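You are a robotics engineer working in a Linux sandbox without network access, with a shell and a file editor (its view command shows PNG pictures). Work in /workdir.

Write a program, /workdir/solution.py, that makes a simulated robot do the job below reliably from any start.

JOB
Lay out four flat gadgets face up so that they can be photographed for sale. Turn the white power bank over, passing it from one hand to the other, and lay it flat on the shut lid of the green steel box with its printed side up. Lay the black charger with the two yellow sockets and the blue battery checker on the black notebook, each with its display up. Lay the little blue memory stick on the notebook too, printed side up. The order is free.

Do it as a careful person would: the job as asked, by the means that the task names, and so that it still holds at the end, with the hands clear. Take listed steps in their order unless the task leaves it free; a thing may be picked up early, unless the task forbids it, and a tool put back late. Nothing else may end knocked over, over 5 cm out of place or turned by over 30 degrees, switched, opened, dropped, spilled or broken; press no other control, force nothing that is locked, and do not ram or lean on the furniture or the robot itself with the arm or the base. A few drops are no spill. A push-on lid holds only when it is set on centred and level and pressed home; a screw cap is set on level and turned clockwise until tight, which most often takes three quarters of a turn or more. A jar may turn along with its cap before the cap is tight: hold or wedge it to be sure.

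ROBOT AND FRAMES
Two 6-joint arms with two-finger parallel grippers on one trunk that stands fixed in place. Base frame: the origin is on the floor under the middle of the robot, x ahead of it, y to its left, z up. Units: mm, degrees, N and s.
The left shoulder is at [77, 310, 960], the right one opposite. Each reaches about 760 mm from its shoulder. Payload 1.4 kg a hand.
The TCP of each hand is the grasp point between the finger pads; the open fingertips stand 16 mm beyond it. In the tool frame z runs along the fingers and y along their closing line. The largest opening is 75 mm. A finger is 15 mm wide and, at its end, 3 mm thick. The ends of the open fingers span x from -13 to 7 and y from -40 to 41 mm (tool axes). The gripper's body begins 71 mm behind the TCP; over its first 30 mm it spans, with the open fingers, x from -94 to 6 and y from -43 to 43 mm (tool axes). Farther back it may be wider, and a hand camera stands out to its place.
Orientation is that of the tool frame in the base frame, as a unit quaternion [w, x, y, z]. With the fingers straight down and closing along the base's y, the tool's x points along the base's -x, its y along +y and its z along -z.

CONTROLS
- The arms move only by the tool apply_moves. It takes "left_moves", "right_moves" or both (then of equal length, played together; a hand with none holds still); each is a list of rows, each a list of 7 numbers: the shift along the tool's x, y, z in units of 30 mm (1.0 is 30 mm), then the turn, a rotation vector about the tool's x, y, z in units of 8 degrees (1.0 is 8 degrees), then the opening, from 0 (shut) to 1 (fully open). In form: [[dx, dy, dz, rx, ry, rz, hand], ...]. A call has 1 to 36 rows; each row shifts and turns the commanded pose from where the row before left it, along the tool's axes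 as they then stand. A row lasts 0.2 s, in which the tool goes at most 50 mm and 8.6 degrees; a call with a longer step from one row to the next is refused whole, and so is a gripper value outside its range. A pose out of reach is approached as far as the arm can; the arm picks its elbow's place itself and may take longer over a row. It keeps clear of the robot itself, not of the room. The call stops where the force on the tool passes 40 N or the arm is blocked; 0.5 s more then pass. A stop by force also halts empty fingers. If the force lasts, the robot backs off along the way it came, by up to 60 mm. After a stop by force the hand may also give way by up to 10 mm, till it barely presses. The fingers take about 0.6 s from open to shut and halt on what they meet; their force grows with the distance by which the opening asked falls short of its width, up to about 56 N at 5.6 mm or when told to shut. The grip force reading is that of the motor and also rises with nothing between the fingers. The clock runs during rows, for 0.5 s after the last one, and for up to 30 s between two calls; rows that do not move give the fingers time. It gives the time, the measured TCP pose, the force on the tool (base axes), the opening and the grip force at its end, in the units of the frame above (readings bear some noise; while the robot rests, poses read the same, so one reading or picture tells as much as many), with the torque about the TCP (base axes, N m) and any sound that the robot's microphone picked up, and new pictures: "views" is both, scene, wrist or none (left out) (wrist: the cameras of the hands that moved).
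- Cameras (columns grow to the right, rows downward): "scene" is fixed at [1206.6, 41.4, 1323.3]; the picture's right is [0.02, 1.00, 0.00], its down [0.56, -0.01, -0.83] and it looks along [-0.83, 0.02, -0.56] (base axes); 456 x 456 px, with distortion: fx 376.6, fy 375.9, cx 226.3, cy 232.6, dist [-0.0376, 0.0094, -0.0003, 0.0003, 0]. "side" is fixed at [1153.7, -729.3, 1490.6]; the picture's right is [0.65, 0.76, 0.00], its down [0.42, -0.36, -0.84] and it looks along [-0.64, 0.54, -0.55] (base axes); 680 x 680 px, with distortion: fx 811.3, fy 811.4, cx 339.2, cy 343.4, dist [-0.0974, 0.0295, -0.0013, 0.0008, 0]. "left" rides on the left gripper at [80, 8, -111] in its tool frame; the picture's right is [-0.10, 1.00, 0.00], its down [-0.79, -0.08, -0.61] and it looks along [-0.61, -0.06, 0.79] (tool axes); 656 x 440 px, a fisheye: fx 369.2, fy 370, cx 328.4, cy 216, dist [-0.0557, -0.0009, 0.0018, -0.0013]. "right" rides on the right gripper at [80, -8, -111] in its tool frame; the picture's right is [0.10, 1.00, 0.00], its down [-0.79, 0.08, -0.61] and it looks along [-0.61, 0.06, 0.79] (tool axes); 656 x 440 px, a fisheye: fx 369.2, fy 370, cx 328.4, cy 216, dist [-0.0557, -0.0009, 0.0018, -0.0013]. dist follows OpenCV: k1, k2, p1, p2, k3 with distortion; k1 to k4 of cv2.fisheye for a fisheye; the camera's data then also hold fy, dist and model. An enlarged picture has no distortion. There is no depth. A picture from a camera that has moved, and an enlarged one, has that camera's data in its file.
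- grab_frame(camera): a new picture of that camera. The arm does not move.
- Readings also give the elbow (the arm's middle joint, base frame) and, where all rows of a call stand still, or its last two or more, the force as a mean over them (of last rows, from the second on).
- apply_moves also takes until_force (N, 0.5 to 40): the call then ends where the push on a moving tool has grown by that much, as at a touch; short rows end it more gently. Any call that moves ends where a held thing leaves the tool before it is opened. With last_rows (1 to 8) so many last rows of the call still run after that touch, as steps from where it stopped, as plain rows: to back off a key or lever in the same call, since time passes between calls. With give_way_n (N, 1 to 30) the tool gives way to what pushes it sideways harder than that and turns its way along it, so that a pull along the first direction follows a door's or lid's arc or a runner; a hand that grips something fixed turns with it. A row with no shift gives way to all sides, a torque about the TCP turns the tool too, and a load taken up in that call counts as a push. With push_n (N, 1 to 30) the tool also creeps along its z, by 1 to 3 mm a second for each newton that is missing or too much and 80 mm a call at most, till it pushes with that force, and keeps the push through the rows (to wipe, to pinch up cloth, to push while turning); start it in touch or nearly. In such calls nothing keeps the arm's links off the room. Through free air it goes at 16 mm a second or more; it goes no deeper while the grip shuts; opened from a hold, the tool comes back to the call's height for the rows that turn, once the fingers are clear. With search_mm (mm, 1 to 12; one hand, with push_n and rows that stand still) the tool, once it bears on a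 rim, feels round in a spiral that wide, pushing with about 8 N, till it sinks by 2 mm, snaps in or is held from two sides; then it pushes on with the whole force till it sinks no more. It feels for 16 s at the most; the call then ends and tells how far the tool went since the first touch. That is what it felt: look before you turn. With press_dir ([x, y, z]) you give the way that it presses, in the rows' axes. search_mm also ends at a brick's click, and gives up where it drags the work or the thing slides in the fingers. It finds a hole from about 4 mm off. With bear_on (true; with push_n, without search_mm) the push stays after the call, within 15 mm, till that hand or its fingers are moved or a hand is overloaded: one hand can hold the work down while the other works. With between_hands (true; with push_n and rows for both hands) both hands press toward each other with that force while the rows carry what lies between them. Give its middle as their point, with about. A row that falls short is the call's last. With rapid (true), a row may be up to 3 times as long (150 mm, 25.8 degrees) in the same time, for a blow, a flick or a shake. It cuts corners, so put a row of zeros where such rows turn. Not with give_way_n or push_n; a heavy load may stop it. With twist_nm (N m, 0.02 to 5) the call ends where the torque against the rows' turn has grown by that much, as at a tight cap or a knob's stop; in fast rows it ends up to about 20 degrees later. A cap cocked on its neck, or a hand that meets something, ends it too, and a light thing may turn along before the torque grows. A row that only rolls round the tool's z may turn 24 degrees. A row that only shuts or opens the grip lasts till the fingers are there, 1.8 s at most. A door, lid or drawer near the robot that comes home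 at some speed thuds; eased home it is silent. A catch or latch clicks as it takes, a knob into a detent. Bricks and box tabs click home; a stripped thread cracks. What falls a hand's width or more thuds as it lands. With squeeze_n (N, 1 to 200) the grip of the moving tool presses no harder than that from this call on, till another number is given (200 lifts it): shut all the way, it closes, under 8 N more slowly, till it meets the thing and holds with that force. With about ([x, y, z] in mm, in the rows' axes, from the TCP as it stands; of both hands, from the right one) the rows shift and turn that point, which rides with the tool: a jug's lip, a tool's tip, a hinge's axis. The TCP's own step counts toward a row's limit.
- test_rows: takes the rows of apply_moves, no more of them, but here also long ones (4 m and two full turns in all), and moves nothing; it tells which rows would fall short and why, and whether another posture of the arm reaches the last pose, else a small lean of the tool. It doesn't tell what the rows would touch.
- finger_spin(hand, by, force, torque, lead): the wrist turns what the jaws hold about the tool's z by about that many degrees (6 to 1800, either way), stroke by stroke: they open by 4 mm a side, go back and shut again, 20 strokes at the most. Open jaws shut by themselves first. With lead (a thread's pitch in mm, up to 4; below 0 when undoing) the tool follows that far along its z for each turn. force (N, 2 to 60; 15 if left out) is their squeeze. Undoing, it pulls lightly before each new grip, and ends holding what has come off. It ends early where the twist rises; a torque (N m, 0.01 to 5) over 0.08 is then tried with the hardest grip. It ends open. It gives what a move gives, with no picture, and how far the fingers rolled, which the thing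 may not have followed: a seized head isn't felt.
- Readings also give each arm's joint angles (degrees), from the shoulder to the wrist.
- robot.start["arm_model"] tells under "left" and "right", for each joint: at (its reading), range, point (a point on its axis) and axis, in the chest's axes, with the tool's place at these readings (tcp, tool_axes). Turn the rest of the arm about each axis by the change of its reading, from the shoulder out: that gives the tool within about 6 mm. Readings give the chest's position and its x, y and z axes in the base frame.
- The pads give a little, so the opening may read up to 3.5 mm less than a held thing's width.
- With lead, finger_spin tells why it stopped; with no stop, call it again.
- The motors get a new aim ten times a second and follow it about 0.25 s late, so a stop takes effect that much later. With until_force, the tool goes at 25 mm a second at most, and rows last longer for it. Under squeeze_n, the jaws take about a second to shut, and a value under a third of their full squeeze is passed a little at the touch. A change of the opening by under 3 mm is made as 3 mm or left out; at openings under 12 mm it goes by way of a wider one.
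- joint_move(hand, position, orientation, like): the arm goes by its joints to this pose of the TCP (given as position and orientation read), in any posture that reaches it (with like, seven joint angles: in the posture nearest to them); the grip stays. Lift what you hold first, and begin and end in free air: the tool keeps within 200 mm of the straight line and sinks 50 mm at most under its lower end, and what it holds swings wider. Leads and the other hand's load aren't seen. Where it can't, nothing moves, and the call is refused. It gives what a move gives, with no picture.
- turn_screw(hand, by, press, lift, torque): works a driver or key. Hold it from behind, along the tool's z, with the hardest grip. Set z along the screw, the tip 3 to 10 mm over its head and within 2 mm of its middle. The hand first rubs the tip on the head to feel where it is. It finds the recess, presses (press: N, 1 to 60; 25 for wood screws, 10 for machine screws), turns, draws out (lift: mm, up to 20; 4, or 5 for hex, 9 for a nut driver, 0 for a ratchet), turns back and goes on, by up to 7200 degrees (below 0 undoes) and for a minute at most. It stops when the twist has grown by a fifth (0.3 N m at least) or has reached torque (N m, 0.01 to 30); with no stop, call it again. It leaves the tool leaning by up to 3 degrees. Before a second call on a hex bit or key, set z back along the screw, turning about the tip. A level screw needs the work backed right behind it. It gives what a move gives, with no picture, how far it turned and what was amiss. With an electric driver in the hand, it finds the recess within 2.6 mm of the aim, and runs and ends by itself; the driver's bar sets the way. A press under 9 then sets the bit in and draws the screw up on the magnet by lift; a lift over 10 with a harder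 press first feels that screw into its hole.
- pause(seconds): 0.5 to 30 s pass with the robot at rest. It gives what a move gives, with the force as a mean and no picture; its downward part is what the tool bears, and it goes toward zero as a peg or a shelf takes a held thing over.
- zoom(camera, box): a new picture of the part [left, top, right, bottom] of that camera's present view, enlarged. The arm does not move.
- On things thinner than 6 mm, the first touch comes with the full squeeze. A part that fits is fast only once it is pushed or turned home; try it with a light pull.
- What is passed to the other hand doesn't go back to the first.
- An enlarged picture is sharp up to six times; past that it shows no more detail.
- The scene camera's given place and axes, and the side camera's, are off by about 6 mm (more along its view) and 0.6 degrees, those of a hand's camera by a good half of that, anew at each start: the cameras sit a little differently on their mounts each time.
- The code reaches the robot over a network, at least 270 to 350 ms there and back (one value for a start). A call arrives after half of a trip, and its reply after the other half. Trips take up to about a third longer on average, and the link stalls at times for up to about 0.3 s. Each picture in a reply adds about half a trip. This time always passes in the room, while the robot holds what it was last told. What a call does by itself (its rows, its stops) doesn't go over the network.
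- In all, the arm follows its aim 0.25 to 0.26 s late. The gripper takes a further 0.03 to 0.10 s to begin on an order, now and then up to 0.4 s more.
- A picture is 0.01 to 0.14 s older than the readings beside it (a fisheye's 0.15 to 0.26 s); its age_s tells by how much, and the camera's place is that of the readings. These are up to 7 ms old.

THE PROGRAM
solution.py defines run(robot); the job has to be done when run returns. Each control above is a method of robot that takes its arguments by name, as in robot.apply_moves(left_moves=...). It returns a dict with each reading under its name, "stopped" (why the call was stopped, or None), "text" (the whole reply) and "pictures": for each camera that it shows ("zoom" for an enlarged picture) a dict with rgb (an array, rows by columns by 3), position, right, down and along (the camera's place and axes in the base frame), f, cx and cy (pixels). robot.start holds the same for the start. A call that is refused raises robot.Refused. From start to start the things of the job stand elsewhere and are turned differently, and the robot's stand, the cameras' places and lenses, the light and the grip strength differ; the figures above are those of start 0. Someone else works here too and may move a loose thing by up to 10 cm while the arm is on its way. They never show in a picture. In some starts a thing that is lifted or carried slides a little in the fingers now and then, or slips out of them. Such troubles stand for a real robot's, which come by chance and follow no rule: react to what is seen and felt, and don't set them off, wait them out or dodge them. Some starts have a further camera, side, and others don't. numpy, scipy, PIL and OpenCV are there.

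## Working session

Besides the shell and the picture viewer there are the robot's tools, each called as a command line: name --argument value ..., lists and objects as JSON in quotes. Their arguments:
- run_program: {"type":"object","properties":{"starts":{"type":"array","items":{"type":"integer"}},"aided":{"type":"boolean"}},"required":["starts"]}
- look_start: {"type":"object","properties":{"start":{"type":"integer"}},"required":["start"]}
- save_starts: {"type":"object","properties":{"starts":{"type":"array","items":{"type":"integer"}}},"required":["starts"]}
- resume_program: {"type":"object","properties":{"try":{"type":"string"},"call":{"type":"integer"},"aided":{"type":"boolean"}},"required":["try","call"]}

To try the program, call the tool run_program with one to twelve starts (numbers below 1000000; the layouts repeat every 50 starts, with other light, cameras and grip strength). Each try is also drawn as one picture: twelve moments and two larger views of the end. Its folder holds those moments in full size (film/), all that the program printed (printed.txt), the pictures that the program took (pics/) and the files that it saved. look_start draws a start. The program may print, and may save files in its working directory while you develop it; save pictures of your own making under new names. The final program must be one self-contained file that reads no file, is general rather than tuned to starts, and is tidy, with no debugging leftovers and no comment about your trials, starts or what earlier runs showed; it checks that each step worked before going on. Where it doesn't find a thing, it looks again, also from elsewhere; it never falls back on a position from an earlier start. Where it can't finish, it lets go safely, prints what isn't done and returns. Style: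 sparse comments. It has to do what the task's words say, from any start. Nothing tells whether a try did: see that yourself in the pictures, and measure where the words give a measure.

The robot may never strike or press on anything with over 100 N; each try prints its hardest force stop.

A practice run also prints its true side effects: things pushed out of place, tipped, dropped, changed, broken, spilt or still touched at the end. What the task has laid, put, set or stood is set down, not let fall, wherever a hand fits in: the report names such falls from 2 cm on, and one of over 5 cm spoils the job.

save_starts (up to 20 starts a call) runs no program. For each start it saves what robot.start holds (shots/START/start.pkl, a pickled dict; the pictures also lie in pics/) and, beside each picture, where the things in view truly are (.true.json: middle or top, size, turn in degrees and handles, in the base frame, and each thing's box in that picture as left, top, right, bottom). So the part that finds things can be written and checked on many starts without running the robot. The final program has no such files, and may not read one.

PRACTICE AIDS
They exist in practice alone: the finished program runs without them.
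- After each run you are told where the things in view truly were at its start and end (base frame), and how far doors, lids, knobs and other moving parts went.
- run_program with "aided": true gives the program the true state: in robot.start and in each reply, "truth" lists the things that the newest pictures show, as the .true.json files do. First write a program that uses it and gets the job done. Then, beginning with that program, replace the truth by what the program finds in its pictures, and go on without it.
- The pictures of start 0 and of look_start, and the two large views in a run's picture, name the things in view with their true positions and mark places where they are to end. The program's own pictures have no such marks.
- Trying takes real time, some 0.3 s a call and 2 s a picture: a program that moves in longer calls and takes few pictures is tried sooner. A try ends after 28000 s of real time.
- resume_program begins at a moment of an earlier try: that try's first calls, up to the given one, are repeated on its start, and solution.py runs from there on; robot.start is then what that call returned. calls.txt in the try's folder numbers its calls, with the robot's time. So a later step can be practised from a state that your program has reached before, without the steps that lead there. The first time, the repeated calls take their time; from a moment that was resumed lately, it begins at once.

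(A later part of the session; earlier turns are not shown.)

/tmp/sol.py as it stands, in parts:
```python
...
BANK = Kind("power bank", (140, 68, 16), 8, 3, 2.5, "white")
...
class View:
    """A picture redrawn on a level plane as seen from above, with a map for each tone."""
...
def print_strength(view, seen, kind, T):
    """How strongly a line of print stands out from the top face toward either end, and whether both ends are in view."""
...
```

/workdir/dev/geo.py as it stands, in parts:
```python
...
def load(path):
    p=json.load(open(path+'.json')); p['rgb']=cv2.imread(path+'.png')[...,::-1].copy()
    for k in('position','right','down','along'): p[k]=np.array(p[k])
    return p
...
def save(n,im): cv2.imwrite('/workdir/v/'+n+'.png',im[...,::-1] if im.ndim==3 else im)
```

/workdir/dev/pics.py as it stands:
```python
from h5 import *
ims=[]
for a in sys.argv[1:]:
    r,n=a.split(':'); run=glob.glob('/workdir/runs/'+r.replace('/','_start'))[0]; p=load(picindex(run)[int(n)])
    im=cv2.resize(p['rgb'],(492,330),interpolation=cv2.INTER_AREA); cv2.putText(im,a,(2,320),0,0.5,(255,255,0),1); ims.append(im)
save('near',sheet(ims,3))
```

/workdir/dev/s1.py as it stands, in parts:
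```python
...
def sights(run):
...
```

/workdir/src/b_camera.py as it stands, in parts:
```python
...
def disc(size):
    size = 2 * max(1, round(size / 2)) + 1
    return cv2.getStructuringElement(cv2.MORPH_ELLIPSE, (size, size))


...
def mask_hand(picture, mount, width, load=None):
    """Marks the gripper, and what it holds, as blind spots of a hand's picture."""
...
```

```bash
cd /workdir; cat src/d_world.py
```

```text
# ---------------------------------------------------------------- the room and plans in it

SHELF = [(np.eye(4), np.array([-20, -450, 798]), np.array([174, 450, 864])),
         (np.eye(4), np.array([-70, -75, 0]), np.array([75, 75, 800]))]
BOX_FITTINGS = [(np.array([-86, -94, 28]), np.array([-38, -70, 38])), (np.array([-13, -103, 0]), np.array([13, -55, 53]))]
FINGER_BALLS = np.array([[-4, 1.5, 14, 2], [5, 1.5, 13, 2], [4, 3, 0, 3], [-10, 3, 2, 3], [-22, 2, -2, 3],
                         [3, 5, -15, 5], [-30, 3, -15, 4], [-15, 6, -20, 7], [2, 7, -31, 7], [-42, 3, -31, 4],
                         [-20, 9, -40, 10], [2, 13, -52, 11], [-30, 14, -58, 13], [-62, 9, -58, 10], [-85, 5, -66, 8]])
BODY_BALLS = np.r_[grid((-83, -44, -5), (-32, 0, 32), (-84,), (13,)),
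                   [[80, 0, -111, 28], [45, 0, -118, 16], [15, 0, -120, 16], [-44, 0, -125, 38], [-44, 0, -166, 48]]]
TILTS = (-20, -10, 0, 10, 20, 27, 34, 40, 45)
# For each thing: opening to come down with, height of the fingertips over its underside, offsets along it.
GRIPS = {CHARGER: (75, 7, (-33, -15, 0, 15, 33)), CHECKER: (66, 2.5, (-26, -13, 0, 13, 26)),
         STICK: (34, 1, (-14, 0, 14)), BANK: (75, 1.5, (-21, 0, 21))}
RELAY_COST, NO_ROOM = 4.0, 100.0


def hand_balls(width):
    return np.concatenate([(FINGER_BALLS + [0, width / 2, 0, 0]) * [1, side, 1, 1] for side in (-1, 1)] + [BODY_BALLS])


def hand_hulls(tool, width):
    """Corner points of the gripper's body, and of each finger."""
    body = (BODY_BALLS[:, None, :3] + BODY_BALLS[:, 3:, None] * grid(*[(-0.8, 0.8)] * 3)).reshape(-1, 3)
    return [place(tool, points) for points in (body, *(finger_points(FINGER_HULL, width, side) for side in (-1, 1)))]


def body_balls(kind, T=np.eye(4)):
    low, high = bounds_of(kind)
    points = grid(np.linspace(low[0], high[0], 7), np.linspace(low[1], high[1], 4), (low[2],))
    return np.c_[place(T, points), np.zeros(len(points))]


def tip_drop(tilt):
    t = np.radians(tilt)
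    return 16 * np.cos(t) + 5 * np.abs(np.sin(t))


def grasp_on(kind, along, tilt, azimuth=0):
    """The tool in a thing's axes: across its width, with the pads so far along it."""
    height, tips = kind.size[2], GRIPS[kind][1]
    ahead = along - 3 - np.sin(np.radians(tilt)) * (15 - (height - tips) / 2)
    return flat(0, 0, 0, azimuth) @ tool_frame(stack(ahead, 0, tips + tip_drop(tilt) - height / 2), 0, tilt)


def grasps_of(kind):
    along, tilt, azimuth = grid(GRIPS[kind][2], TILTS, (0, 180)).T
    return grasp_on(kind, along, tilt, azimuth), (np.abs(tilt) / 32) ** 3 + (along / 22) ** 2


def release_width(kind):
    return min(75, np.ptp(bounds_of(kind), axis=0)[1] + 8)


def over(tool):
    """Where the hand's camera has a good view of what lies under the tool."""
    return shifted(tool, (38 + 50 * (1 + tool[..., 2, 2:3])) * UP - 22 * tool[..., :3, 2])


def shortfall(value, wanted, scale, least):
    """A cost that sets in below the wanted value and grows without bound toward the least."""
    left = np.clip((value - least) / (wanted - least), 1e-3, 1)
    return np.where(value < least, np.inf, (np.maximum(wanted - value, 0) / scale) ** 2 / np.sqrt(left))


def reach_cost(arm, tools):
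    return shortfall(np.minimum(arm.room(tools), arm.room(shifted(tools, 30 * UP))), 9, 4.5, 1)


class World:
    """Where the things lie, and what else stands on the table."""

    def __init__(self):
        self.poses, self.clutter, self.edge = {}, [], WORK_LOW[0]
        self.shunned = []   # poses of a hand at which a step has failed

    def top_of(self, kind):
        return self.poses[kind][2, 3] + kind.size[2] / 2

    def solids(self, skip=()):
        for kind, T in self.poses.items():
            if kind not in skip:
                yield (T, *bounds_of(kind))
                if kind is BOX:
                    yield from ((T, *fitting) for fitting in BOX_FITTINGS)

    def silhouettes(self, margin, skip=()):
        return [place(T, grid(*zip(low - margin, high + margin))) for T, low, high in self.solids(skip)]

    def inset(self, kind, T, support):
        """How far inside the support's edges a thing lies; below 0 it overhangs."""
        points = np.abs(corners_of(kind, inv(self.poses[support]) @ T)[..., :2])
        return (np.array(support.size[:2]) / 2 - points).min((-1, -2))

    def lies_on(self, kind, support, inset=0.0):
        if kind not in self.poses or support not in self.poses:
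            return False
        T = self.poses[kind]
        return abs(T[2, 3] - kind.size[2] / 2 - self.top_of(support)) < 5 and self.inset(kind, T, support) >= inset

    def under(self, kind, T):
        """The notebook or the box, if a thing at T has its middle over it."""
        return [s for s in SUPPORTS if s in self.poses and kind not in SUPPORTS
                and np.all(np.abs((inv(self.poses[s]) @ T)[..., :2, 3]) < np.array(s.size[:2]) / 2)]

    def find_edge(self, view):
        rows = ((view.tones["mat"] > 0.4) * view.seen).sum(1) / (view.seen.sum(1) + 100)
        self.edge = view.low[0] + np.argmax(np.cumsum(0.5 * np.percentile(rows, 70) - rows)[:350]) + 4

    def map_clutter(self, view):
        """Whatever hides the mat and is no known thing may stand up to 45 mm high."""
        mat = view.tones["mat"] > 0.4
        known, seen = view.shadow(self.silhouettes(7)), cv2.erode(view.seen, disc(16))
        X, Y = np.meshgrid(*(np.arange(a, b, 3.0) for a, b in zip(WORK_LOW, WORK_HIGH)), indexing="ij")
        pixels = view.pixels(stack(X, Y, TABLE))
        blocked = (X > self.edge + 8) & (sample(known, pixels) == 0) & (sample(seen, pixels) > 0.5)
        self.clutter = []
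        for height in (2, 20, 42):
            blocked &= sample(mat.astype(np.uint8), view.pixels(stack(X, Y, TABLE + 0.9 * height))) == 0
            solid = cv2.morphologyEx(blocked.astype(np.uint8), cv2.MORPH_OPEN, disc(2))
            gaps = cv2.distanceTransform(1 - solid, cv2.DIST_L2, 5) - cv2.distanceTransform(solid, cv2.DIST_L2, 5)
            self.clutter.append((TABLE + height + 3, 500 - 3 * np.minimum(gaps, 100)))

    def clearances(self, frames, balls, skip=()):
        """Least gaps from balls that ride on the frames to known solids and to clutter."""
        points, radii = place(frames, balls[:, :3]).astype(np.float32), balls[:, 3]
        known = np.where(radii > 12, points[..., 2] - TABLE, 500)
        for T, low, high in [*self.solids(skip), *SHELF]:
            beyond = np.abs((points - T[:3, 3]) @ T[:3, :3] - (low + high) / 2) - (high - low) / 2
            known = np.minimum(known, np.linalg.norm(np.maximum(beyond, 0), axis=-1) + np.minimum(beyond.max(-1), 0))
        loose = np.full(known.shape, 500.0)
        for top, nearness in self.clutter:
            aside, above = 500 - sample(nearness, ((points[..., :2] - WORK_LOW) / 3)[..., ::-1]), points[..., 2] - top
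            loose = np.minimum(loose, np.hypot(np.maximum(aside, 0), np.maximum(above, 0))
                               + np.minimum(np.maximum(aside, above), 0))
        return (known - radii).min(-1), (loose - radii).min(-1)

    def crowding(self, frames, balls, skip=()):
        known, loose = self.clearances(frames, balls, skip)
        return shortfall(known, 12, 5.5, 1.5) + shortfall(loose, 8, 8, -14)

    def shun_cost(self, tools):
        return sum(4 * np.exp(-(distance(tools, T) / 30) ** 2 - ((tools - T)[..., :3, :3] ** 2).sum((-1, -2)) / 0.15)
                   for T in self.shunned)

    def visit_cost(self, arm, tools, width, skip):
        """Cost of bringing the open hand down to each of the poses."""
        cost = reach_cost(arm, tools) + np.where(arm.room(over(tools)) < 0, np.inf, 0) + self.shun_cost(tools)
        good = np.isfinite(cost)
        if good.any():
            balls = hand_balls(width)
            cost[good] += np.maximum(self.crowding(tools[good], balls, skip), self.crowding(over(tools[good]), balls, skip))
        return cost

    def pick_cost(self, arm, kind, T, grasps, ignore=()):
        return self.visit_cost(arm, T @ grasps, GRIPS[kind][0], (kind, *self.under(kind, T), *ignore))

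    def spot_cost(self, kind, poses):
        """Cost of a thing lying at each of the poses on the table."""
        inside = corners_of(kind, poses)[..., 0].min(-1) - self.edge
        balls = body_balls(kind) + [0, 0, 1, 0]
        known, loose = self.clearances(poses, balls, (kind,))
        return shortfall(inside, 15, 10, 0) + shortfall(np.minimum(known, loose), 22, 10, 9)


@dataclass
class Carry:
    cost: float
    kind: Kind
    arm: "Arm"
    grasp: np.ndarray
    target: np.ndarray
    support: Kind = None


def slots_of(world, kind):
    """Poses square to the notebook, in its axes, and the cost of their nearness to its edges."""
    x, y, yaw = grid(spread(96, 6), spread(66, 6), (0, 90, 180, 270)).T
    local = flat(x, y, (NOTEBOOK.size[2] + kind.size[2]) / 2, yaw)
    cost = shortfall(world.inset(kind, world.poses[NOTEBOOK] @ local, NOTEBOOK), 17, 8, -1)
    return local[np.isfinite(cost)], cost[np.isfinite(cost)]


def spacing_cost(earlier, first, later, second):
    """Cost of each pair of slots, by the room that the later thing and the fingers beside it are left."""
    a, b = corners_of(earlier, first)[:, None, :, :2], corners_of(later, second)[None, :, :, :2]
    gaps = np.maximum(a.min(2) - b.max(2), b.min(2) - a.max(2))
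    sideways = np.abs(second[:, :2, 1]) > 0.5
    finger = 10 + (earlier.size[2] - GRIPS[later][1]) / 4.5
    return shortfall((gaps - np.where(sideways, finger, 7)).max(-1), 10, 7, -5).astype(np.float32)


def plan_gadget(world, arms, remaining):
    """The next carry toward the best layout of the remaining gadgets, or None."""
    notebook, options = world.poses[NOTEBOOK], {}
    laid = [k for k in GADGETS if k in world.poses and k not in remaining]
    for kind in remaining:
        slots, cost = slots_of(world, kind)
        for other in laid:
            cost = cost + spacing_cost(other, (inv(notebook) @ world.poses[other])[None], kind, slots)[0]
        slots, cost = slots[np.isfinite(cost)], cost[np.isfinite(cost)]
        if len(slots) == 0:
            continue
        grasps, own = grasps_of(kind)
        placing = np.array([reach_cost(arm, (notebook @ slots)[:, None] @ grasps) + own + cost[:, None] for arm in arms])
        hoped = np.array([world.pick_cost(arm, kind, world.poses[kind], grasps, remaining) for arm in arms])
        total = (placing + np.minimum(hoped, RELAY_COST + 1)[:, None]).min((0, 2))
        keep = np.argsort(total)[:600]
        options[kind] = slots[keep], placing[:, keep], total[keep].astype(np.float32)
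    plans = []
    for kind, (slots, placing, _) in options.items():
        others = sorted((k for k in options if k is not kind), key=lambda k: k.size[2])
        after = [options[k][2] + spacing_cost(kind, slots, k, options[k][0]) for k in others]
        if len(others) == 2:
            pairs = spacing_cost(others[0], options[others[0]][0], others[1], options[others[1]][0])
            rest = np.array([(pairs[np.isfinite(a)] + b + a[np.isfinite(a), None]).min(initial=NO_ROOM) for a, b in zip(*after)])
        else:
            rest = after[0].min(1, initial=NO_ROOM) if others else np.zeros(len(slots))
        plans += carries_to(world, arms, kind, notebook @ slots, placing + rest[:, None])
    return min(plans, key=lambda plan: plan.cost, default=None)


def carries_to(world, arms, kind, targets, placing):
    """Carries to targets on the notebook, straight or by way of the table; placing is by arm, target and grasp."""
    grasps, _ = grasps_of(kind)
    picking = np.array([world.pick_cost(arm, kind, world.poses[kind], grasps) for arm in arms])
    plans, skip = [], (kind, NOTEBOOK)
    for straight in (True, False):
        total = placing + (picking[:, None] if straight else RELAY_COST)
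        order = np.argsort(total, axis=None)[:600]
        hands, slots, grips = np.unravel_index(order, total.shape)
        tools, gaps = targets[slots] @ grasps[grips], world.clearances(targets[slots], body_balls(kind), skip)[0]
        cost = total.ravel()[order] + shortfall(gaps, 4, 4, 1) + world.shun_cost(tools) \
            + world.crowding(tools, hand_balls(release_width(kind)), skip)
        i = cost.argmin()
        if np.isfinite(cost[i]) and not (plans and plans[0].cost < cost[i] + 0.5):
            plan = Carry(cost[i], kind, arms[hands[i]], grasps[grips[i]], targets[slots[i]], NOTEBOOK)
            plans.append(plan if straight else plan_relay(world, arms, plan, picking))
    return [plan for plan in plans if plan]


def free_spots(world, arm, kind, grasp, *near):
    """The best spots on the table for a thing that the arm holds or is to take by the grasp, and their costs."""
    x, y, azimuth = grid(np.arange(270, 560, 15), np.arange(-420, 160, 15), spread(80, 20)).T
    spots = flat(x, y, TABLE + kind.size[2] / 2, azimuth - yaw_of(grasp) + 180)
    spots = spots[np.isfinite(reach_cost(arm, spots @ grasp))]
    cost = world.spot_cost(kind, spots) + sum(distance(spots, T) for T in near) / 400
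    spots, cost = spots[np.isfinite(cost)], cost[np.isfinite(cost)]
    cost += 2 * world.visit_cost(arm, spots @ grasp, GRIPS[kind][0], (kind,))
    keep = np.argsort(cost)[:min(60, np.isfinite(cost).sum())]
    return spots[keep], cost[keep]


def plan_relay(world, arms, final, picking):
    """A carry to a free spot on the table from where the final carry can start."""
    kind = final.kind
    if not np.isfinite(picking).any():
        return None
    spots, cost = free_spots(world, final.arm, kind, final.grasp, world.poses[kind], final.target)
    grasps, own = grasps_of(kind)
    total = np.array([world.visit_cost(arm, spots[:, None] @ grasps, GRIPS[kind][0], (kind,)) + own + pick + cost[:, None]
                      for arm, pick in zip(arms, picking)])
    if not np.isfinite(total).any():
        return None
    hand, spot, grip = np.unravel_index(total.argmin(), total.shape)
    return Carry(final.cost + total.min(), kind, arms[hand], grasps[grip], spots[spot])


def plan_slide(world, arms, kind, pick_cost):
    """Arm, pose of two fingertips on a thing's top, and the shift to where pick_cost is low; or None."""
    T, balls = world.poses[kind], body_balls(kind) + [0, 0, 1, 0]
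    shifts = grid(spread(150, 10), spread(150, 10), (0,))
    shifts = shifts[np.linalg.norm(shifts, axis=1) > 15]
    cost = world.spot_cost(kind, shifted(T, shifts)) + np.linalg.norm(shifts, axis=1) / 50
    shifts, cost = shifts[np.isfinite(cost)], cost[np.isfinite(cost)]
    if len(shifts) == 0:
        return None
    parts = np.linspace(0, 1, 9)[:, None, None]
    gaps = np.minimum(*world.clearances(shifted(T, parts * shifts), balls, (kind,)))
    cost += pick_cost(shifted(T, shifts)) + shortfall((gaps[1:] - np.minimum(gaps[0], 8) + 1).min(0), 2, 2, -3)
    keep = np.argsort(cost)[:12]
    azimuth, tilt = grid(spread(105, 15), (-10, 0, 10, 20, 27, 34, 40)).T
    ahead = 15 * np.sin(np.radians(tilt))[:, None] * about(2, azimuth)[:, :, 0]
    presses = tool_frame(T[:3, 3] - ahead + UP * (kind.size[2] / 2 + tip_drop(tilt))[:, None], azimuth, tilt)
    tools = shifted(presses, parts[::4, ..., None] * shifts[keep, None])
    total = np.array([world.visit_cost(arm, tools, press_width(kind), (kind,)).max(0) for arm in arms])
    total += cost[keep, None] + (np.abs(tilt) / 32) ** 3
    if not np.isfinite(total).any():
        return None
    hand, shift, press = np.unravel_index(total.argmin(), total.shape)
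    return arms[hand], presses[press], shifts[keep[shift]]


def press_width(kind):
    return 0.5 * kind.size[1]


TURNED = frame(about(0, 180))


def plan_pass(world, kind, giver, giving, taker, taking):
    """Pose of a thing, low over the table, where both hands can hold it: on edge between them, or level under them."""
    lie = about(0, -90) if giving[2, 2] > 0 else about(2, 90)
    x, y, z, yaw, pitch, roll = grid(np.arange(320, 521, 40), np.arange(-140, 61, 40), np.arange(770, 1001, 20),
                                     spread(15, 15), spread(30, 15), spread(10, 10)).T
    poses = frame(about(2, yaw) @ about(1, pitch) @ about(0, roll) @ lie, stack(x, y, z))
    cost = (z - TABLE) / 40 + np.abs(x - world.edge - 110) / 60 + (yaw / 30) ** 2 + (pitch / 30) ** 2 + (roll / 20) ** 2
    for (arm, grasp), back in itertools.product(((giver, giving), (taker, taking)), (0, 80)):
        cost += shortfall(arm.room(poses @ grasp @ frame(p=-back * UP)), 14, 5, 4)
    keep = np.argsort(cost)[:1500]
    poses, cost = poses[keep], cost[keep]
    cost += shortfall(np.minimum(*world.clearances(poses, body_balls(kind), (kind,))), 35, 10, 15)
    for grasp, back in itertools.product((giving, taking), (0, 80)):
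        tools = poses @ grasp @ frame(p=-back * UP)
        cost += shortfall(np.minimum(*world.clearances(tools, hand_balls(75), (kind,))), 35, 10, 15)
    return poses[cost.argmin()] if np.isfinite(cost.min()) else None


def plan_look(world, arms, spot):
    """An arm, and a pose from which its camera has a spot on the table in view."""
    height, tilt = grid((220, 170), (-20, -10, 0, 10, 20, 30, 40)).T
    eye = place(tool_frame(stack(0, 0, height), 0, tilt), camera_mount("left")[None, :3, 3])[:, 0]
    back = eye[:, 0] + eye[:, 2] * np.tan(np.radians(tilt + 18))   # the spot shows clear of the fingers
    options = []
    for arm in arms:
        azimuth = np.degrees(np.arctan2(*(spot - arm_root(arm.hand)[:2])[::-1]))
        tools = tool_frame(np.r_[spot, TABLE] + stack(-back, 0, height) @ about(2, azimuth).T, azimuth, tilt)
        cost = reach_cost(arm, tools) + world.crowding(tools, hand_balls(75)) + (tilt / 30) ** 2 - height / 100
        cost += np.linalg.norm(spot - arm_root(arm.hand)[:2]) / 500
        options.append((cost.min(), arm, tools[cost.argmin()]))
    cost, arm, tool = min(options, key=lambda option: option[0])
    return (arm, tool) if np.isfinite(cost) else None
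```

```bash
cd /workdir; cat src/e_arm.py; cat dev/z_log.py
```

```text
# ---------------------------------------------------------------- arms

FRICTION = np.array([0.18, 0.15, 0.08, 0.23, 0.29, 0.24])   # degrees, with the arm drawn in
FRICTION_GROWTH = 1.25                                      # degrees more for each metre of lever
FLEX = np.array([0, 2.0, 0, 3.5, 0, 0])                     # unread degrees for each metre of lever
STIFFNESS = np.array([1.4, 1.4, 1.4, 0.2, 0.22, 0.22])      # N m a degree
# An arm's errors: of its six joints, of the tool's turn, and of its place among the things.
ERROR_MEAN = np.r_[0, -0.95, 0.5, -0.95, np.zeros(8)]
ERROR_SPREAD = np.array([1, 0.4, 0.4, 2.2, 1.8, 1.8, 0.5, 0.6, 0.5, 12, 8, 1.5])
OPEN = 75.0
SAG = 10.0   # degrees by which a load may have tipped in the fingers


class Setback(Exception):
    """A step that didn't work; the job looks again and goes on from what it sees."""


@dataclass
class Load:
    kind: Kind
    grasp: np.ndarray   # the tool in the thing's axes


class Link:
    """The robot, with its latest readings."""

    def __init__(self, robot):
        self.robot, self.reply = robot, robot.start

    def play(self, **moves):
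        try:
            self.reply = self.robot.apply_moves(**moves)
        except self.robot.Refused as refusal:
            return str(refusal)
        return self.reply["stopped"]

    def grab(self, camera):
        return self.robot.grab_frame(camera=camera)["pictures"][camera]

    def zoom(self, boxes):
        return stitch([self.robot.zoom(camera="scene", box=box)["pictures"]["zoom"] for box in boxes])


class Arm:
    """Moves a hand to true poses: it learns the joints' errors from its camera and allows for friction and sag."""

    def __init__(self, link, hand):
        self.link, self.hand = link, hand
        self.command, self.grip = read_pose(link.reply, hand), 1.0
        self.drag, self.bias = np.zeros(6), np.zeros(6)
        self.errors, self.spread, self.looks = ERROR_MEAN, np.diag(ERROR_SPREAD), []
        self.anchor, self.residue = np.eye(4), np.zeros(6)
        self.shots, self.mount = [], camera_mount(hand)
        self.load, self.weight = None, 0.0
        x, y, _ = link.reply["pictures"]["scene"]["position"]
        swing = 70 * SIDE[hand] if x < 550 and y * SIDE[hand] > 0 else 0   # out of the scene camera's way
        self.rest = tool_frame(arm_root(hand) + about(2, swing) @ [165, 0, 15], swing, 8)

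    @property
    def width(self):
        return self.link.reply[self.hand + "_grip_width"]

    @property
    def joints(self):
        return joints_of(self.hand, read_pose(self.link.reply, self.hand))

    @property
    def pose(self):
        return self.true_pose(self.joints)

    def modelled(self, q, errors):
        joints, tool, offset = np.split(errors, [6, 9], -1)
        return shifted(tool_of(self.hand, q + joints + FLEX * levers(q)) @ frame(turn(tool)), offset)

    def modelled_joints(self, T):
        joints, tool, offset = np.split(self.errors, [6, 9])
        q = joints_of(self.hand, shifted(T, -offset) @ frame(turn(-tool))) - joints
        return q - FLEX * levers(q)

    def doubt(self, q):
        """How far the tool may be shifted and turned from where the model has it."""
        return np.linalg.norm(twist(self.modelled(q, self.errors), self.modelled(q, self.errors + self.spread)), axis=0)

    def room(self, T):
        return joint_room(self.modelled_joints(T))

    def local(self, T):
        """What the last look added to the model, fading with the distance from it."""
        return self.residue * np.exp(-(distance(T, self.anchor) / 120) ** 2)[..., None]

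    def true_pose(self, q):
        T = self.modelled(q, self.errors)
        return twisted(T, self.local(T))

    def joints_for(self, T):
        return self.modelled_joints(twisted(T, -self.local(T)))

    def learn(self, q, tool, registered):
        """Takes in a seen pose of the tool; its x and y count only where a known thing gave them."""
        self.looks.append((q, tool, np.array([registered / 1.5] * 2 + [1] + [5] * 3)))
        joints, tools, weights = map(np.array, zip(*self.looks))

        def misfit(errors):
            seen = twist(self.modelled(joints, errors), tools) * weights
            return np.r_[seen.ravel(), (errors - ERROR_MEAN) / ERROR_SPREAD]

        fit = least_squares(misfit, self.errors, loss="soft_l1", f_scale=2, max_nfev=20)
        self.errors, self.spread = fit.x, np.linalg.cholesky(np.linalg.inv(fit.jac.T @ fit.jac)).T
        self.anchor = self.modelled(q, self.errors)
        self.residue = twist(self.anchor, tool) * (weights[-1] > 0)

    def snapshot(self):
        """A picture with the hand masked out, the joints that it was taken at, and its camera's likely pose."""
        picture = self.link.grab(self.hand)
        if self.load is None and self.width > OPEN - 2 and len(self.shots) < 5:
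            self.shots.append((picture, self.width))
            mount, self.mount = self.mount, fit_mount(self.hand, self.shots)
            self.looks = [(q, tool @ mount @ inv(self.mount), weights) for q, tool, weights in self.looks]
        q = joints_of(self.hand, camera_of(picture) @ inv(camera_mount(self.hand)))
        held = self.load and corners_of(self.load.kind, inv(self.load.grasp), 3)
        return mask_hand(picture, self.mount, self.width, held), q, self.true_pose(q) @ self.mount

    def look(self):
        """A picture, its joints, its camera's pose, and whether the mat gave that pose its turn and height."""
        picture, q, camera = self.snapshot()
        level = level_camera(picture, camera)
        if level is None or np.any(np.abs(twist(camera, level)) > 3 * self.doubt(q) + [1, 1, 5, 1, 1, 1]):
            return picture, q, camera, False
        return picture, q, level, True

    def calibrate(self):
        picture, q, camera, levelled = self.look()
        if levelled:
            self.learn(q, camera @ inv(self.mount), False)
        return picture, camera

    def aim_for(self, q):
        """The joints' aims that bring them to q, against their friction and the weight of the load."""
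        aim = q + self.drag * (FRICTION + FRICTION_GROWTH * np.abs(levers(q)))
        if self.weight:
            heights = (tool_of(self.hand, q + np.eye(7, 6)) @ inv(self.load.grasp))[:, 2, 3]
            aim += self.weight * np.degrees(heights[:6] - heights[6]) / 1000 / STIFFNESS
        return aim

    def send(self, rows):
        for i in range(0, len(rows), 36):
            stopped = self.link.play(**{self.hand + "_moves": rows[i:i + 36]})
            if stopped:
                self.command, self.bias = read_pose(self.link.reply, self.hand), np.zeros(6)
                raise Setback(f"the {self.hand} arm was stopped: {stopped}")
            if "out of reach" in self.link.reply["text"]:
                self.reckon_command()

    def reckon_command(self):
        """A row that falls short leaves the command about where the arm has got to."""
        self.command = tool_of(self.hand, self.aim_for(self.joints))

    def follow(self, path, speed):
        """Plays a densely sampled path of poses, easing in and out, at up to speed mm a row."""
        steps = np.linalg.norm(twist(path[:-1], path[1:]).reshape(-1, 2, 3), axis=2)
        length = np.r_[0, np.cumsum((steps / [speed, min(6.5, speed / 3)]).max(1) + 1e-6)]
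        pace = np.minimum(1, np.arange(1, np.ceil(length[-1]) + 3) / 3)
        marks = np.r_[0, np.cumsum(np.minimum(pace, pace[::-1]))]
        q = stack(*(np.interp(marks / marks[-1] * length[-1], length, joint) for joint in self.joints_for(path).T))
        aims, offset = [], joints_of(self.hand, self.command) - self.aim_for(q[0])
        for before, now, share in zip(q, q[1:], np.linspace(1, 0, len(q))[1:]):
            self.drag = np.clip(self.drag + (now - before) / 0.15, -1, 1)
            aims.append(self.aim_for(now) + share * offset)
        poses = np.concatenate([self.command[None], tool_of(self.hand, np.array(aims))])
        self.command = poses[-1]
        self.send(rows_between(poses, self.grip))

    def line(self, T, speed=12, start=None):
        start = self.pose if start is None else twisted(start, self.bias)
        self.follow(between(start, twisted(T, self.bias), np.linspace(0, 1, 12)), speed)

    def error(self, T):
        """What is missing to T, in its axes."""
        return (twist(self.pose, T).reshape(2, 3) @ T[:3, :3]).ravel()

    def trim(self, T, tolerance, tries=4):
        """Small steps until the tool is at T, or something holds it up."""
        limit = np.array([4, 4, 4, 1, 1, 1])
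        for _ in range(tries):
            if np.all(np.abs(self.error(T)) < tolerance):
                break
            missing = twist(self.pose, T)
            self.bias = np.clip(self.bias + np.clip(0.6 * missing, -limit, limit), -3 * limit, 3 * limit)
            self.line(T)
            if self.load and self.pose[2, 3] - T[2, 3] > max(7, -missing[2] - 2):
                break

    def go(self, T, tolerance, speed=12, tries=4):
        self.line(T, speed)
        self.trim(T, tolerance, tries)

    def set_width(self, width):
        self.grip = float(np.clip(width / OPEN, 0, 1))
        self.send([[0, 0, 0, 0, 0, 0, self.grip]] * 3)

    def take(self, kind, grasp):
        self.load, self.weight = Load(kind, grasp), kind.weight

    def release(self, width):
        self.load, self.weight = None, 0.0
        self.set_width(width)

    def holds(self, kind):
        return kind.size[1] - 5 < self.width < np.ptp(bounds_of(kind), axis=0)[1] + 3.5

    def check_load(self):
        if not self.holds(self.load.kind):
            raise Setback(f"the {self.load.kind.name} slipped out")

    def watch_load(self, picture):
        """Corrects the grasp from a picture of the load; gives how far that has slid."""
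        load, old = self.load, self.load.grasp
        load.grasp = fit_grasp(mask_hand(picture, self.mount, self.width), self.mount, load.kind, old)
        return distance(old, load.grasp)

    def raised(self, T, height):
        """T lifted toward a height, as far as the arm reaches."""
        poses = shifted(T, np.linspace(0, max(0, height - T[2, 3]), 20)[:, None] * UP)
        room = self.room(poses)
        return poses[np.cumprod(room >= min(1, room[0])).sum() - 1]

    def travel(self, world, T, width=None):
        """Goes to T over whatever lies between, no higher than needed."""
        balls, skip = hand_balls(OPEN), ()
        if self.load:
            sagging = [body_balls(self.load.kind, about_tool @ inv(self.load.grasp))
                       for about_tool in frame(about(1, np.array([-SAG, SAG])))]
            balls, skip = np.concatenate([balls, *sagging]), (self.load.kind,)
        start, s, best = self.pose, np.linspace(0, 1, 30)[:, None], None
        for height, straight in itertools.product(np.arange(740, 1041, 12), (True, False)):
            a, b = self.raised(start, height), self.raised(T, height)
            across = self.true_pose(self.joints_for(a) * (1 - s) + self.joints_for(b) * s)
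            if straight:
                across[:, :3, 3] = a[:3, 3] * (1 - s) + b[:3, 3] * s
            path = np.concatenate([between(start, a, s[::6, 0]), across, between(b, T, s[::6, 0]), T[None]])
            q = self.joints_for(path)
            room = joint_room(q)
            if room.min() < min(1, room[0], room[-1]) - 1 or np.abs(np.diff(q, axis=0)).max() > 25:
                continue
            gaps = np.minimum(*world.clearances(across, balls, skip))
            spare = (gaps - np.minimum(18, np.minimum(gaps[0] + 150 * s[:, 0], gaps[-1] + 150 * s[::-1, 0]))).min()
            spare = min(spare, gaps.min() - 8)
            if best is None or spare > best[0] + 1:
                best = spare, path
            if spare > -0.5:
                break
        if best is None or best[0] < -12:
            raise Setback(f"the {self.hand} hand has no clear way")
        self.bias, self.grip = np.zeros(6), self.grip if width is None else width / OPEN
        self.follow(best[1], 22 if self.load else 36)
        if distance(self.pose, T) > 14:
            self.reckon_command()

    def descend(self, T, up=UP):
        """Lowers the open hand to T; tells whether it got there."""
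        self.line(T, 5)
        short = twist(T, self.pose)[:3] @ up
        if short > 1.2:
            self.line(shifted(T, -min(short, 6) * up), 4, T)
        return twist(T, self.pose)[:3] @ up < 4

    def touch_down(self, T, lag):
        """Lowers the tool to T and on until it is held up by so many millimetres; gives the aim that it is left at."""
        aim, start, self.weight = shifted(T, -lag * UP), None, 0.0
        for _ in range(9):
            self.line(aim, 4, start)
            held = self.pose[2, 3] - aim[2, 3]
            if 0.7 * lag < held < lag + 7:
                return aim
            start, aim = aim, shifted(aim, (held - lag if held > lag else -np.clip(lag - held, 3, 8)) * UP)
        raise Setback("nothing was felt under the hand")


# ======== DEV LOGGING (not part of the final file)
import time as _time, traceback as _tb, pickle as _pk
np.set_printoptions(precision=1, suppress=True, linewidth=200)
_LOG = open("log.txt", "w"); _DEPTH = [0]; _STATE = {"n": 0, "t": 0}
def _fmt(a):
    if isinstance(a, Kind): return a.name
    if isinstance(a, Arm): return a.hand
    if isinstance(a, Carry): return f"Carry({a.kind.name},{a.arm.hand},cost {a.cost:.1f},to {_fmt(a.target)},grasp {_fmt(a.grasp)},{_fmt(a.support)})"
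    if isinstance(a, np.ndarray) and a.shape == (4, 4):
        if a[2, 2] < -0.5 and abs(a[2,1])<0.3:
            return f"<{a[0,3]:.1f} {a[1,3]:.1f} {a[2,3]:.1f} az{np.degrees(np.arctan2(-a[0,1],a[1,1])):.1f} t{np.degrees(np.arcsin(a[2,0])):.1f} r{np.degrees(np.arcsin(a[2,1])):.1f}>"
        if a[2, 2] > 0.999: return f"[{a[0,3]:.1f} {a[1,3]:.1f} {a[2,3]:.1f} y{yaw_of(a):.1f}]"
        return f"({a[:3,3]} {turn_vector(a[:3,:3])})"
    if isinstance(a, np.ndarray): return str(a) if a.size < 14 else f"arr{a.shape}"
    if isinstance(a, (float, np.floating)): return f"{a:.2f}"
    if isinstance(a, (tuple, list)): return "(" + ", ".join(_fmt(x) for x in a[:6]) + ")"
    if isinstance(a, (int, str, bool, type(None), np.bool_)): return str(a)
    return "."
def _log(*a):
    _LOG.write(f"{_STATE['n']:4d} {_STATE['t']:6.1f} " + "  " * _DEPTH[0] + " ".join(x if isinstance(x, str) else _fmt(x) for x in a) + "\n"); _LOG.flush()
def _wrap(owner, name, after=None, enter=True):
    get = (lambda: owner[name]) if isinstance(owner, dict) else (lambda: getattr(owner, name))
    try: f = get()
    except (KeyError, AttributeError): return
    def g(*a, **k):
        args = ", ".join(s for s in map(_fmt, a) if s != ".")
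        if enter: _log(f"{name}({args})")
        _DEPTH[0] += 1
        try: r = f(*a, **k)
        except Exception as e:
            _log(f"!! {name}: {type(e).__name__} {e}"); raise
        finally: _DEPTH[0] -= 1
        extra = after(r, *a) if after else None
        if not enter: _log(f"{name}({args}) -> {_fmt(r)} {extra or ''}")
        elif r is not None or extra: _log(f"  <- {_fmt(r)} {extra or ''}")
        return r
    if isinstance(owner, dict): owner[name] = g
    else: setattr(owner, name, g)
class _Robot:
    def __init__(s, r): s.r, s.start, s.Refused = r, r.start, r.Refused
    def __getattr__(s, name):
        def call(**k):
            out = getattr(s.r, name)(**k); _STATE["n"] += 1; _STATE["t"] = out.get("time", _STATE["t"])
            if out.get("truth"): _STATE["truth"] = out["truth"]
            if out.get("stopped"): _log("STOPPED", str(out["stopped"]))
            if out.get("sound"): _log("SOUND", str(out["sound"]))
            return out
        return call
def _arm(r, s, *a): return f"at {_fmt(s.pose)} w{s.width:.1f} F{np.array(s.link.reply[s.hand+'_force'])}"
def _world(r, s, *a):
    return " ".join(f"{k.name.split()[-1]}{_fmt(T)}" for k, T in s.world.poses.items()) + f" edge {s.world.edge}"
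for _n in "park approach pick lay slide pass_over gadget_step bank_step recover follow_support register set_aside search take_over bring_in_reach".split(): _wrap(Job, _n)
_wrap(Job, "survey", _world); _wrap(Job, "run", None, False)
_wrap(Job, "sight", lambda r, s, arm, kind, *a: f"{_fmt(s.world.poses[kind])} hand {_fmt(arm.pose)} res {arm.residue}")
for _n in "line set_width reckon_command".split(): _wrap(Arm, _n, _arm, False)
_wrap(Arm, "descend", _arm); _wrap(Arm, "travel", _arm); _wrap(Arm, "touch_down", _arm); _wrap(Arm, "trim", lambda r, s, T, *a: f"{s.error(T)}", False)
_look = Arm.look
def _l(s):
    r = _look(s); _log("look", s, "NO LEVEL" if not r[3] else f"dlevel {twist(s.true_pose(r[1]) @ s.mount, r[2])[2:]}")
    if r[3]: _LOOKS.append(dict(n=_STATE["n"], hand=s.hand, q=r[1], camera=r[2], load=s.load and (s.load.kind.name, s.load.grasp), drag=s.drag.copy()))
    return r
_LOOKS, _HELD, _ARMS, _LOADS = [], [], {}, []
_snapshot = Arm.snapshot
def _sn(s):
    r = _snapshot(s); _STATE["shot"] = r; _ARMS[s.hand] = s; return r
Arm.snapshot = _sn
_held = Job.sight_held
def _h(s, arm, kind, T, doubt):
    r = _held(s, arm, kind, T, doubt); _log("held", twist(np.eye(4), inv(T) @ r[0]), r[1])
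    _HELD.append(dict(picture=_STATE["shot"][0], camera=_STATE["shot"][2], T=T, doubt=doubt, out=r[0])); return r
Job.sight_held = _h
_ps = print_strength
def print_strength(v, seen, k, T):
    r = _ps(v, seen, k, T); _log("print", k, str(r[1]), f"{r[0]:.3f}"); return r
Arm.look = _l
for _n in "plan_gadget plan_slide plan_pass".split(): _wrap(globals(), _n, None, False)
_settle = settle
def settle(*a):
    r = _settle(*a)
    if _tb.extract_stack(limit=2)[0].name != "candidates" and (_tb.extract_stack(limit=2)[0].name != "confirm" or r[1] < 0.8): _log("settle", a[2], a[3], "->", r)
    return r
_snap = snap
def snap(*a):
    r = _snap(*a)
    return r
_REC = []
_send = Arm.send
def _s(s, rows):
    _send(s, rows)
    st = [f.name for f in _tb.extract_stack() if f.name not in ("g", "_s", "<module>")]
    _REC.append(dict(n=_STATE["n"], hand=s.hand, cmd=joints_of(s.hand, s.command), q=s.joints, drag=s.drag.copy(), load=s.load and (s.load.kind.name, s.load.grasp), weight=s.weight, w=s.width, stack=st[-6:], rows=len(rows)))
Arm.send = _s
_run = run
def run(robot):
    t = _time.process_time()
    try: _run(_Robot(robot))
    except Exception:
        _log(_tb.format_exc()); print(_tb.format_exc()[-600:])
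    _pk.dump(_REC, open("rec.pkl", "wb")); _pk.dump(_HELD, open("held.pkl", "wb"))
    _pk.dump(dict(looks=_LOOKS, arms={h: (a.mount, a.errors, a.looks) for h, a in _ARMS.items()}), open("looks.pkl", "wb"))
    _log(f"cpu {_time.process_time() - t:.0f}")
    print(f"calls {_STATE['n']} t {_STATE['t']:.0f}")
_wl = Arm.watch_load
def _w(s, p):
    old = s.load.grasp; r = _wl(s, p)
    if r: _log("SLID", s.load.kind, twist(np.eye(4), inv(s.load.grasp) @ old))
    return r
Arm.watch_load = _w
```

```bash
cd /workdir/dev; python3 pics.py 023/178:113 023/178:126 023/178:146; sed -n 215,228p ../runs/023_start178/log.txt | cut -c1-220
```

```text
 111  169.6     plan_slide((right), power bank) -> (right, <422.5 45.9 752.0 az-60.0 t-0.0 r0.0>, [-20. -20.   0.]) 
 111  169.6     slide(power bank, right, <422.5 45.9 752.0 az-60.0 t-0.0 r0.0>, [-20. -20.   0.])
 111  169.6       approach(right, power bank, <0.0 0.0 24.0 az-57.2 t-0.0 r0.0>, 34.00, (3, 3, 3, 1.50, 1.50, 1.50))
 111  169.6         travel(right, <422.5 45.9 812.0 az-60.0 t-0.0 r0.0>, 34.00)
 112  178.5           <- None at <423.0 46.1 811.3 az-59.9 t0.2 r0.2> w34.6 F[-7.1 -7.2 -0.3]
 112  178.5         sight(right, power bank, False)
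 113  178.5           look right dlevel [-1.4 -0.6 -0.1 -0.1]
 113  178.5           settle power bank [422.5 45.9 728.0 y-2.8] -> ([424.9 51.6 728.0 y-2.8], 0.99)
 113  178.5           print power bank True 0.064
 113  178.5           !! sight: Setback the power bank lies the other way up
 113  178.5         !! approach: Setback the power bank lies the other way up
 113  178.5       !! slide: Setback the power bank lies the other way up
 113  178.5     !! bank_step: Setback the power bank lies the other way up
 113  178.5   recover()
```

View /workdir/v/near.png

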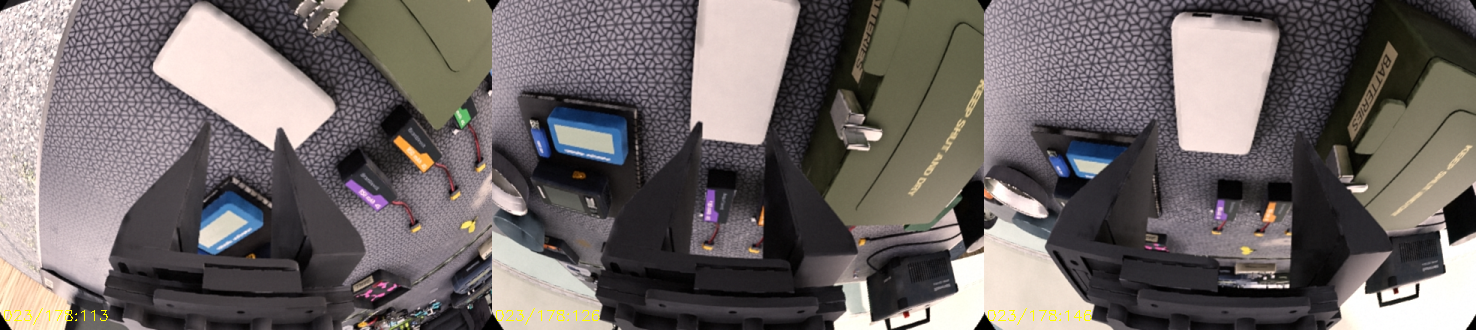

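```bash
cd /workdir/dev; cat t7.py | head -60; cat > t15.py <<'E'
from t7 import *
run='/workdir/runs/023_start178'
rec=pickle.load(open(run+'/rec.pkl','rb')); d=pickle.load(open(run+'/looks.pkl','rb'))
for s in sights(run):
    if s['n']!=113: continue
    r=[r for r in rec if r['n']<=s['n']][-1]
    pic=mask_hand(s['pic'],d['arms'][r['hand']][0],r['w'])
    v=View(pic,s['camera'],s['exp'][:2,3]-90,s['exp'][:2,3]+90,0.5)
    for e in (0,1,2,3,4):
        seen=cv2.erode(v.seen,disc(e/v.cell)) if e else v.seen
        print(e,print_strength(v,seen,BANK,s['got']))
    im=v.rgb.copy(); im[v.seen<0.5]=im[v.seen<0.5]//2+np.array([100,0,0],np.uint8)
    save('a',cv2.resize(im,None,fx=2,fy=2))
E
python3 t15.py
```

```text
from h5 import *
from s1 import sights
from multiprocessing import Pool
if not os.path.exists('/tmp/sights2.pkl'):
    H=[dict(s,name=run.split('/')[-1],kind=s['kind'].name) for run in sorted(glob.glob('/workdir/runs/01[4-7]*')) for s in sights(run)]
    pickle.dump(H,open('/tmp/sights2.pkl','wb'))
H=pickle.load(open('/tmp/sights2.pkl','rb')); K={k.name:k for k in KINDS}
def f(s):
    k=K[s['kind']]; E=s['exp']
    v=View(s['pic'],s['camera'],E[:2,3]-170,E[:2,3]+170,0.5); reach=13 if s['close'] else 28
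    T,fit=settle(v,v.seen,k,E,reach,7); t=time.process_time()
    c=candidates(v,v.seen,k,E[2,3]-k.size[2]/2,2); t=time.process_time()-t
    out=[fit,c[0][1] if c else 0,distance(c[0][0],T) if c else 0,t]
    if s['close'] and k in PRINTS:
        for d in (-60,-30,30,60):
            E2=E@flat(d,0,0,0); T2,f2=settle(v,v.seen,k,E2,reach,7); out+=[f2]
    else: out+=[0]*4
    return out
if __name__=='__main__':
    with Pool(2) as P: A=np.array(P.map(f,H))
    pickle.dump(A,open('/tmp/t7.pkl','wb')); print(len(A),A[:,3].mean())
    for s,a in zip(H,A):
        if a[2]>6 and a[1]>a[0]-0.05 or a[0]<0.6: print(s['name'],s['n'],s['kind'],s['close'],a[:3])
    for k in PRINTS:
        B=np.array([a for s,a in zip(H,A) if s['close'] and s['kind']==k.name and a[0]>0.4])
        print(k.name,len(B),'\n',np.percentile(B[:,[0,1,4,5,6,7]],[0,10,50,90,100],axis=0),'\n',np.percentile(B[:,1:2]-B[:,4:],[0,10,50],axis=0))
0 (0.001735687255859375, True)
1 (0.0012345314025878906, True)
2 (0.0012345314025878906, True)
3 (0.0012345314025878906, True)
4 (0.0012655258178710938, True)
```

View /workdir/v/a.png

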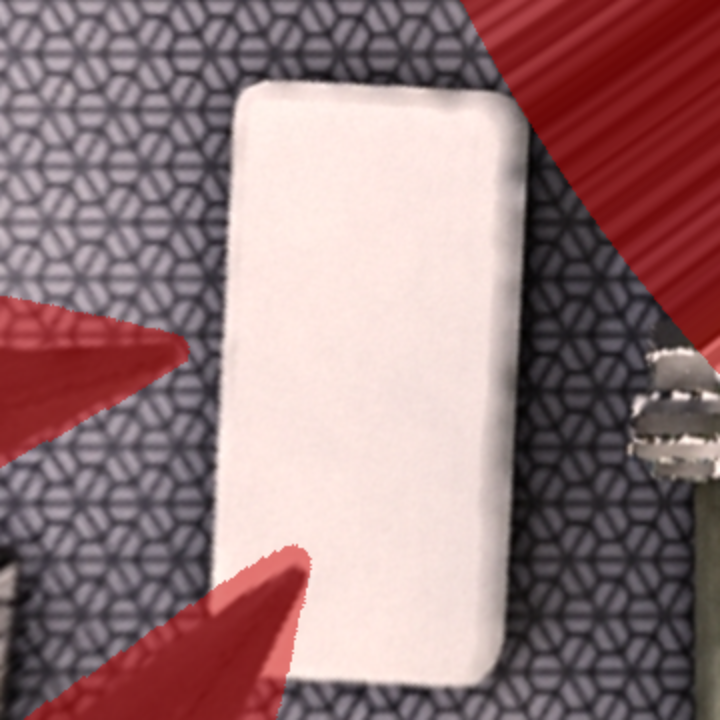

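```bash
cd /workdir/dev; cat s1.py; grep -n "def mask_hand" -A32 ../src/b_camera.py; grep -n "<- None box\|<- .*box\[" ../runs/023_start178/log.txt | cut -c1-400 | sed -n 4,6p
```

```text
from lib import *
import re
def sights(run):
    d=pickle.load(open(run+'/looks.pkl','rb')); lines=open(run+'/log.txt').read().split('\n')
    pics=[(f[:-4],load(f[:-4])) for f in sorted(glob.glob(run+'/pics/*_left.png')+glob.glob(run+'/pics/*_right.png'))]
    for i,l in enumerate(lines):
        m=re.match(r' *(\d+) +\S+ +settle (charger|checker|power bank|memory stick) \[(\S+) (\S+) (\S+) y(\S+)\] -> \(\[(\S+) (\S+) (\S+) y(\S+)\], (\S+)\)',l)
        if m and 'look' in lines[i-1] and 'sight(' in lines[i-2]:
            L=[x for x in d['looks'] if x['n']==int(m[1])]
            if not L: continue
            L=L[0]; k=[k for k in KINDS if k.name==m[2]][0]
            f,p=min([x for x in pics if L['hand'] in x[0][-6:]],key=lambda x:np.abs(joints_of(L['hand'],camera_of(x[1])@inv(camera_mount(L['hand'])))-L['q']).max())
            yield dict(n=L['n'],kind=k,pic=mask_hand(p,d['arms'][L['hand']][0],GRIPS[k][0]),camera=L['camera'],exp=flat(*map(float,m.groups()[2:6])),got=flat(*map(float,m.groups()[6:10])),fit=float(m[11]),close='True' in lines[i-2],tilt=np.degrees(np.arcsin((L['camera']@inv(camera_mount(L['hand'])))[2,0]*-1)))
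if __name__=='__main__':
  for run in sorted(glob.glob('/workdir/runs/012*')):
    for s in sights(run):
        k=s['kind']
        if k not in (CHARGER,CHECKER) or s['tilt']<15: continue
        v=View(s['pic'],s['camera'],s['exp'][:2,3]-170,s['exp'][:2,3]+170,0.5)
        T,f=best_of(around(s['exp'],24,1.5,0,1),lambda P:end_match(v,k,P)); T,f=best_of(around(T,1.5,.5,0,1),lambda P:end_match(v,k,P))
        far=around(s['exp'],80,2,0,1); far=far[distance(far,T)>25]
        print(run[-2:],s['n'],k.name,'t%.0f'%s['tilt'],'C' if s['close'] else ' ','face %.2f end %.2f false %.2f'%(s['fit'],f,end_match(v,k,far).max()),(inv(s['got'])@T)[:2,3])
112:def mask_hand(picture, mount, width, load=None):
113-    """Marks the gripper, and what it holds, as blind spots of a hand's picture."""
114-    blind = np.zeros(picture["rgb"].shape[:2], np.uint8)
115-    fingers = [finger_points(FINGER_HULL, width, side) for side in (-1, 1)]
116-    for hull in [PALM_HULL, *fingers] + ([] if load is None else [load]):
117-        dense = (hull[:, None, None] + (hull - hull[:, None])[:, :, None] * np.linspace(0, 1, 6)[:, None])
118-        uv, _ = project(picture, place(inv(mount), dense.reshape(-1, 3)))
119-        cv2.fillConvexPoly(blind, cv2.convexHull(uv.astype(np.int32)), 1)
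120-    return dict(picture, blind=cv2.dilate(blind, disc(6)))
121-
122-
123-def fit_mount(hand, shots):
124-    """Where a hand's camera sits, from the outline of the fingers in (picture, opening) pairs."""
125-    mount = camera_mount(hand)
126-    pieces = [(a + (b - a) * (np.arange(n)[:, None] + 0.5) / n, (b - a) * 0.01)
127-              for a, b, n in zip(FINGER_RIM[:-1], FINGER_RIM[1:], (30, 30, 8, 12, 30))]
128-    rim = np.concatenate([np.stack([p, p + step], 1) for p, step in pieces])
129-    grays = [blur(log_gray(picture), 0.7) for picture, _ in shots]
130-    shift = np.zeros(3)
131-    for step, depth, reach in ((1, 3, 9), (0.4, 0.6, 1.3), (0.15, 0.25, 0.4)):
132-        shifts = shift + grid(spread(reach, step), spread(reach, step), spread(4 * depth, depth))
133-        score = 0
134-        for (picture, width), gray in zip(shots, grays):
135-            for side in (-1, 1):
136-                points = place(inv(mount), finger_points(rim, width, side))
137-                uv, _ = project(picture, points - shifts[:, None, None])
138-                along = uv[..., 1, :] - uv[..., 0, :]
139-                out = along[..., ::-1] * [-side, side] / np.linalg.norm(along, axis=-1, keepdims=True)
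140-                contrast = sample(gray, uv[..., 0, :] + out) - sample(gray, uv[..., 0, :] - out)
141-                score = score + np.clip(contrast, -0.25, 0.25).mean(-1)
142-        shift = shifts[score.argmax()]
143-    return mount @ frame(p=shift)
144-
168:  87  132.5     <- None box[413.2 204.6 756.5 y0.0] notebook[559.7 -131.8 726.5 y172.4] bank[422.5 45.9 728.0 y-2.9] checker[294.5 11.0 729.0 y26.4] stick[508.4 -174.8 737.5 y170.4] charger[577.4 -150.7 749.5 y82.6] edge 265.0
213: 111  169.6     <- None box[413.2 204.5 756.5 y0.0] notebook[561.2 -132.1 726.5 y172.4] bank[422.5 45.9 728.0 y-2.8] checker[488.4 -95.5 742.0 y82.0] stick[508.5 -175.0 737.5 y170.9] charger[577.4 -150.7 749.5 y82.6] edge 265.0
237: 124  186.8     <- None box[413.2 204.5 756.5 y0.0] notebook[561.2 -132.1 726.5 y-7.6] bank[422.5 45.9 728.0 y-2.8] checker[488.4 -95.5 742.0 y82.0] stick[508.5 -175.0 737.5 y170.7] charger[577.4 -150.7 749.5 y82.6] edge 265.0
```

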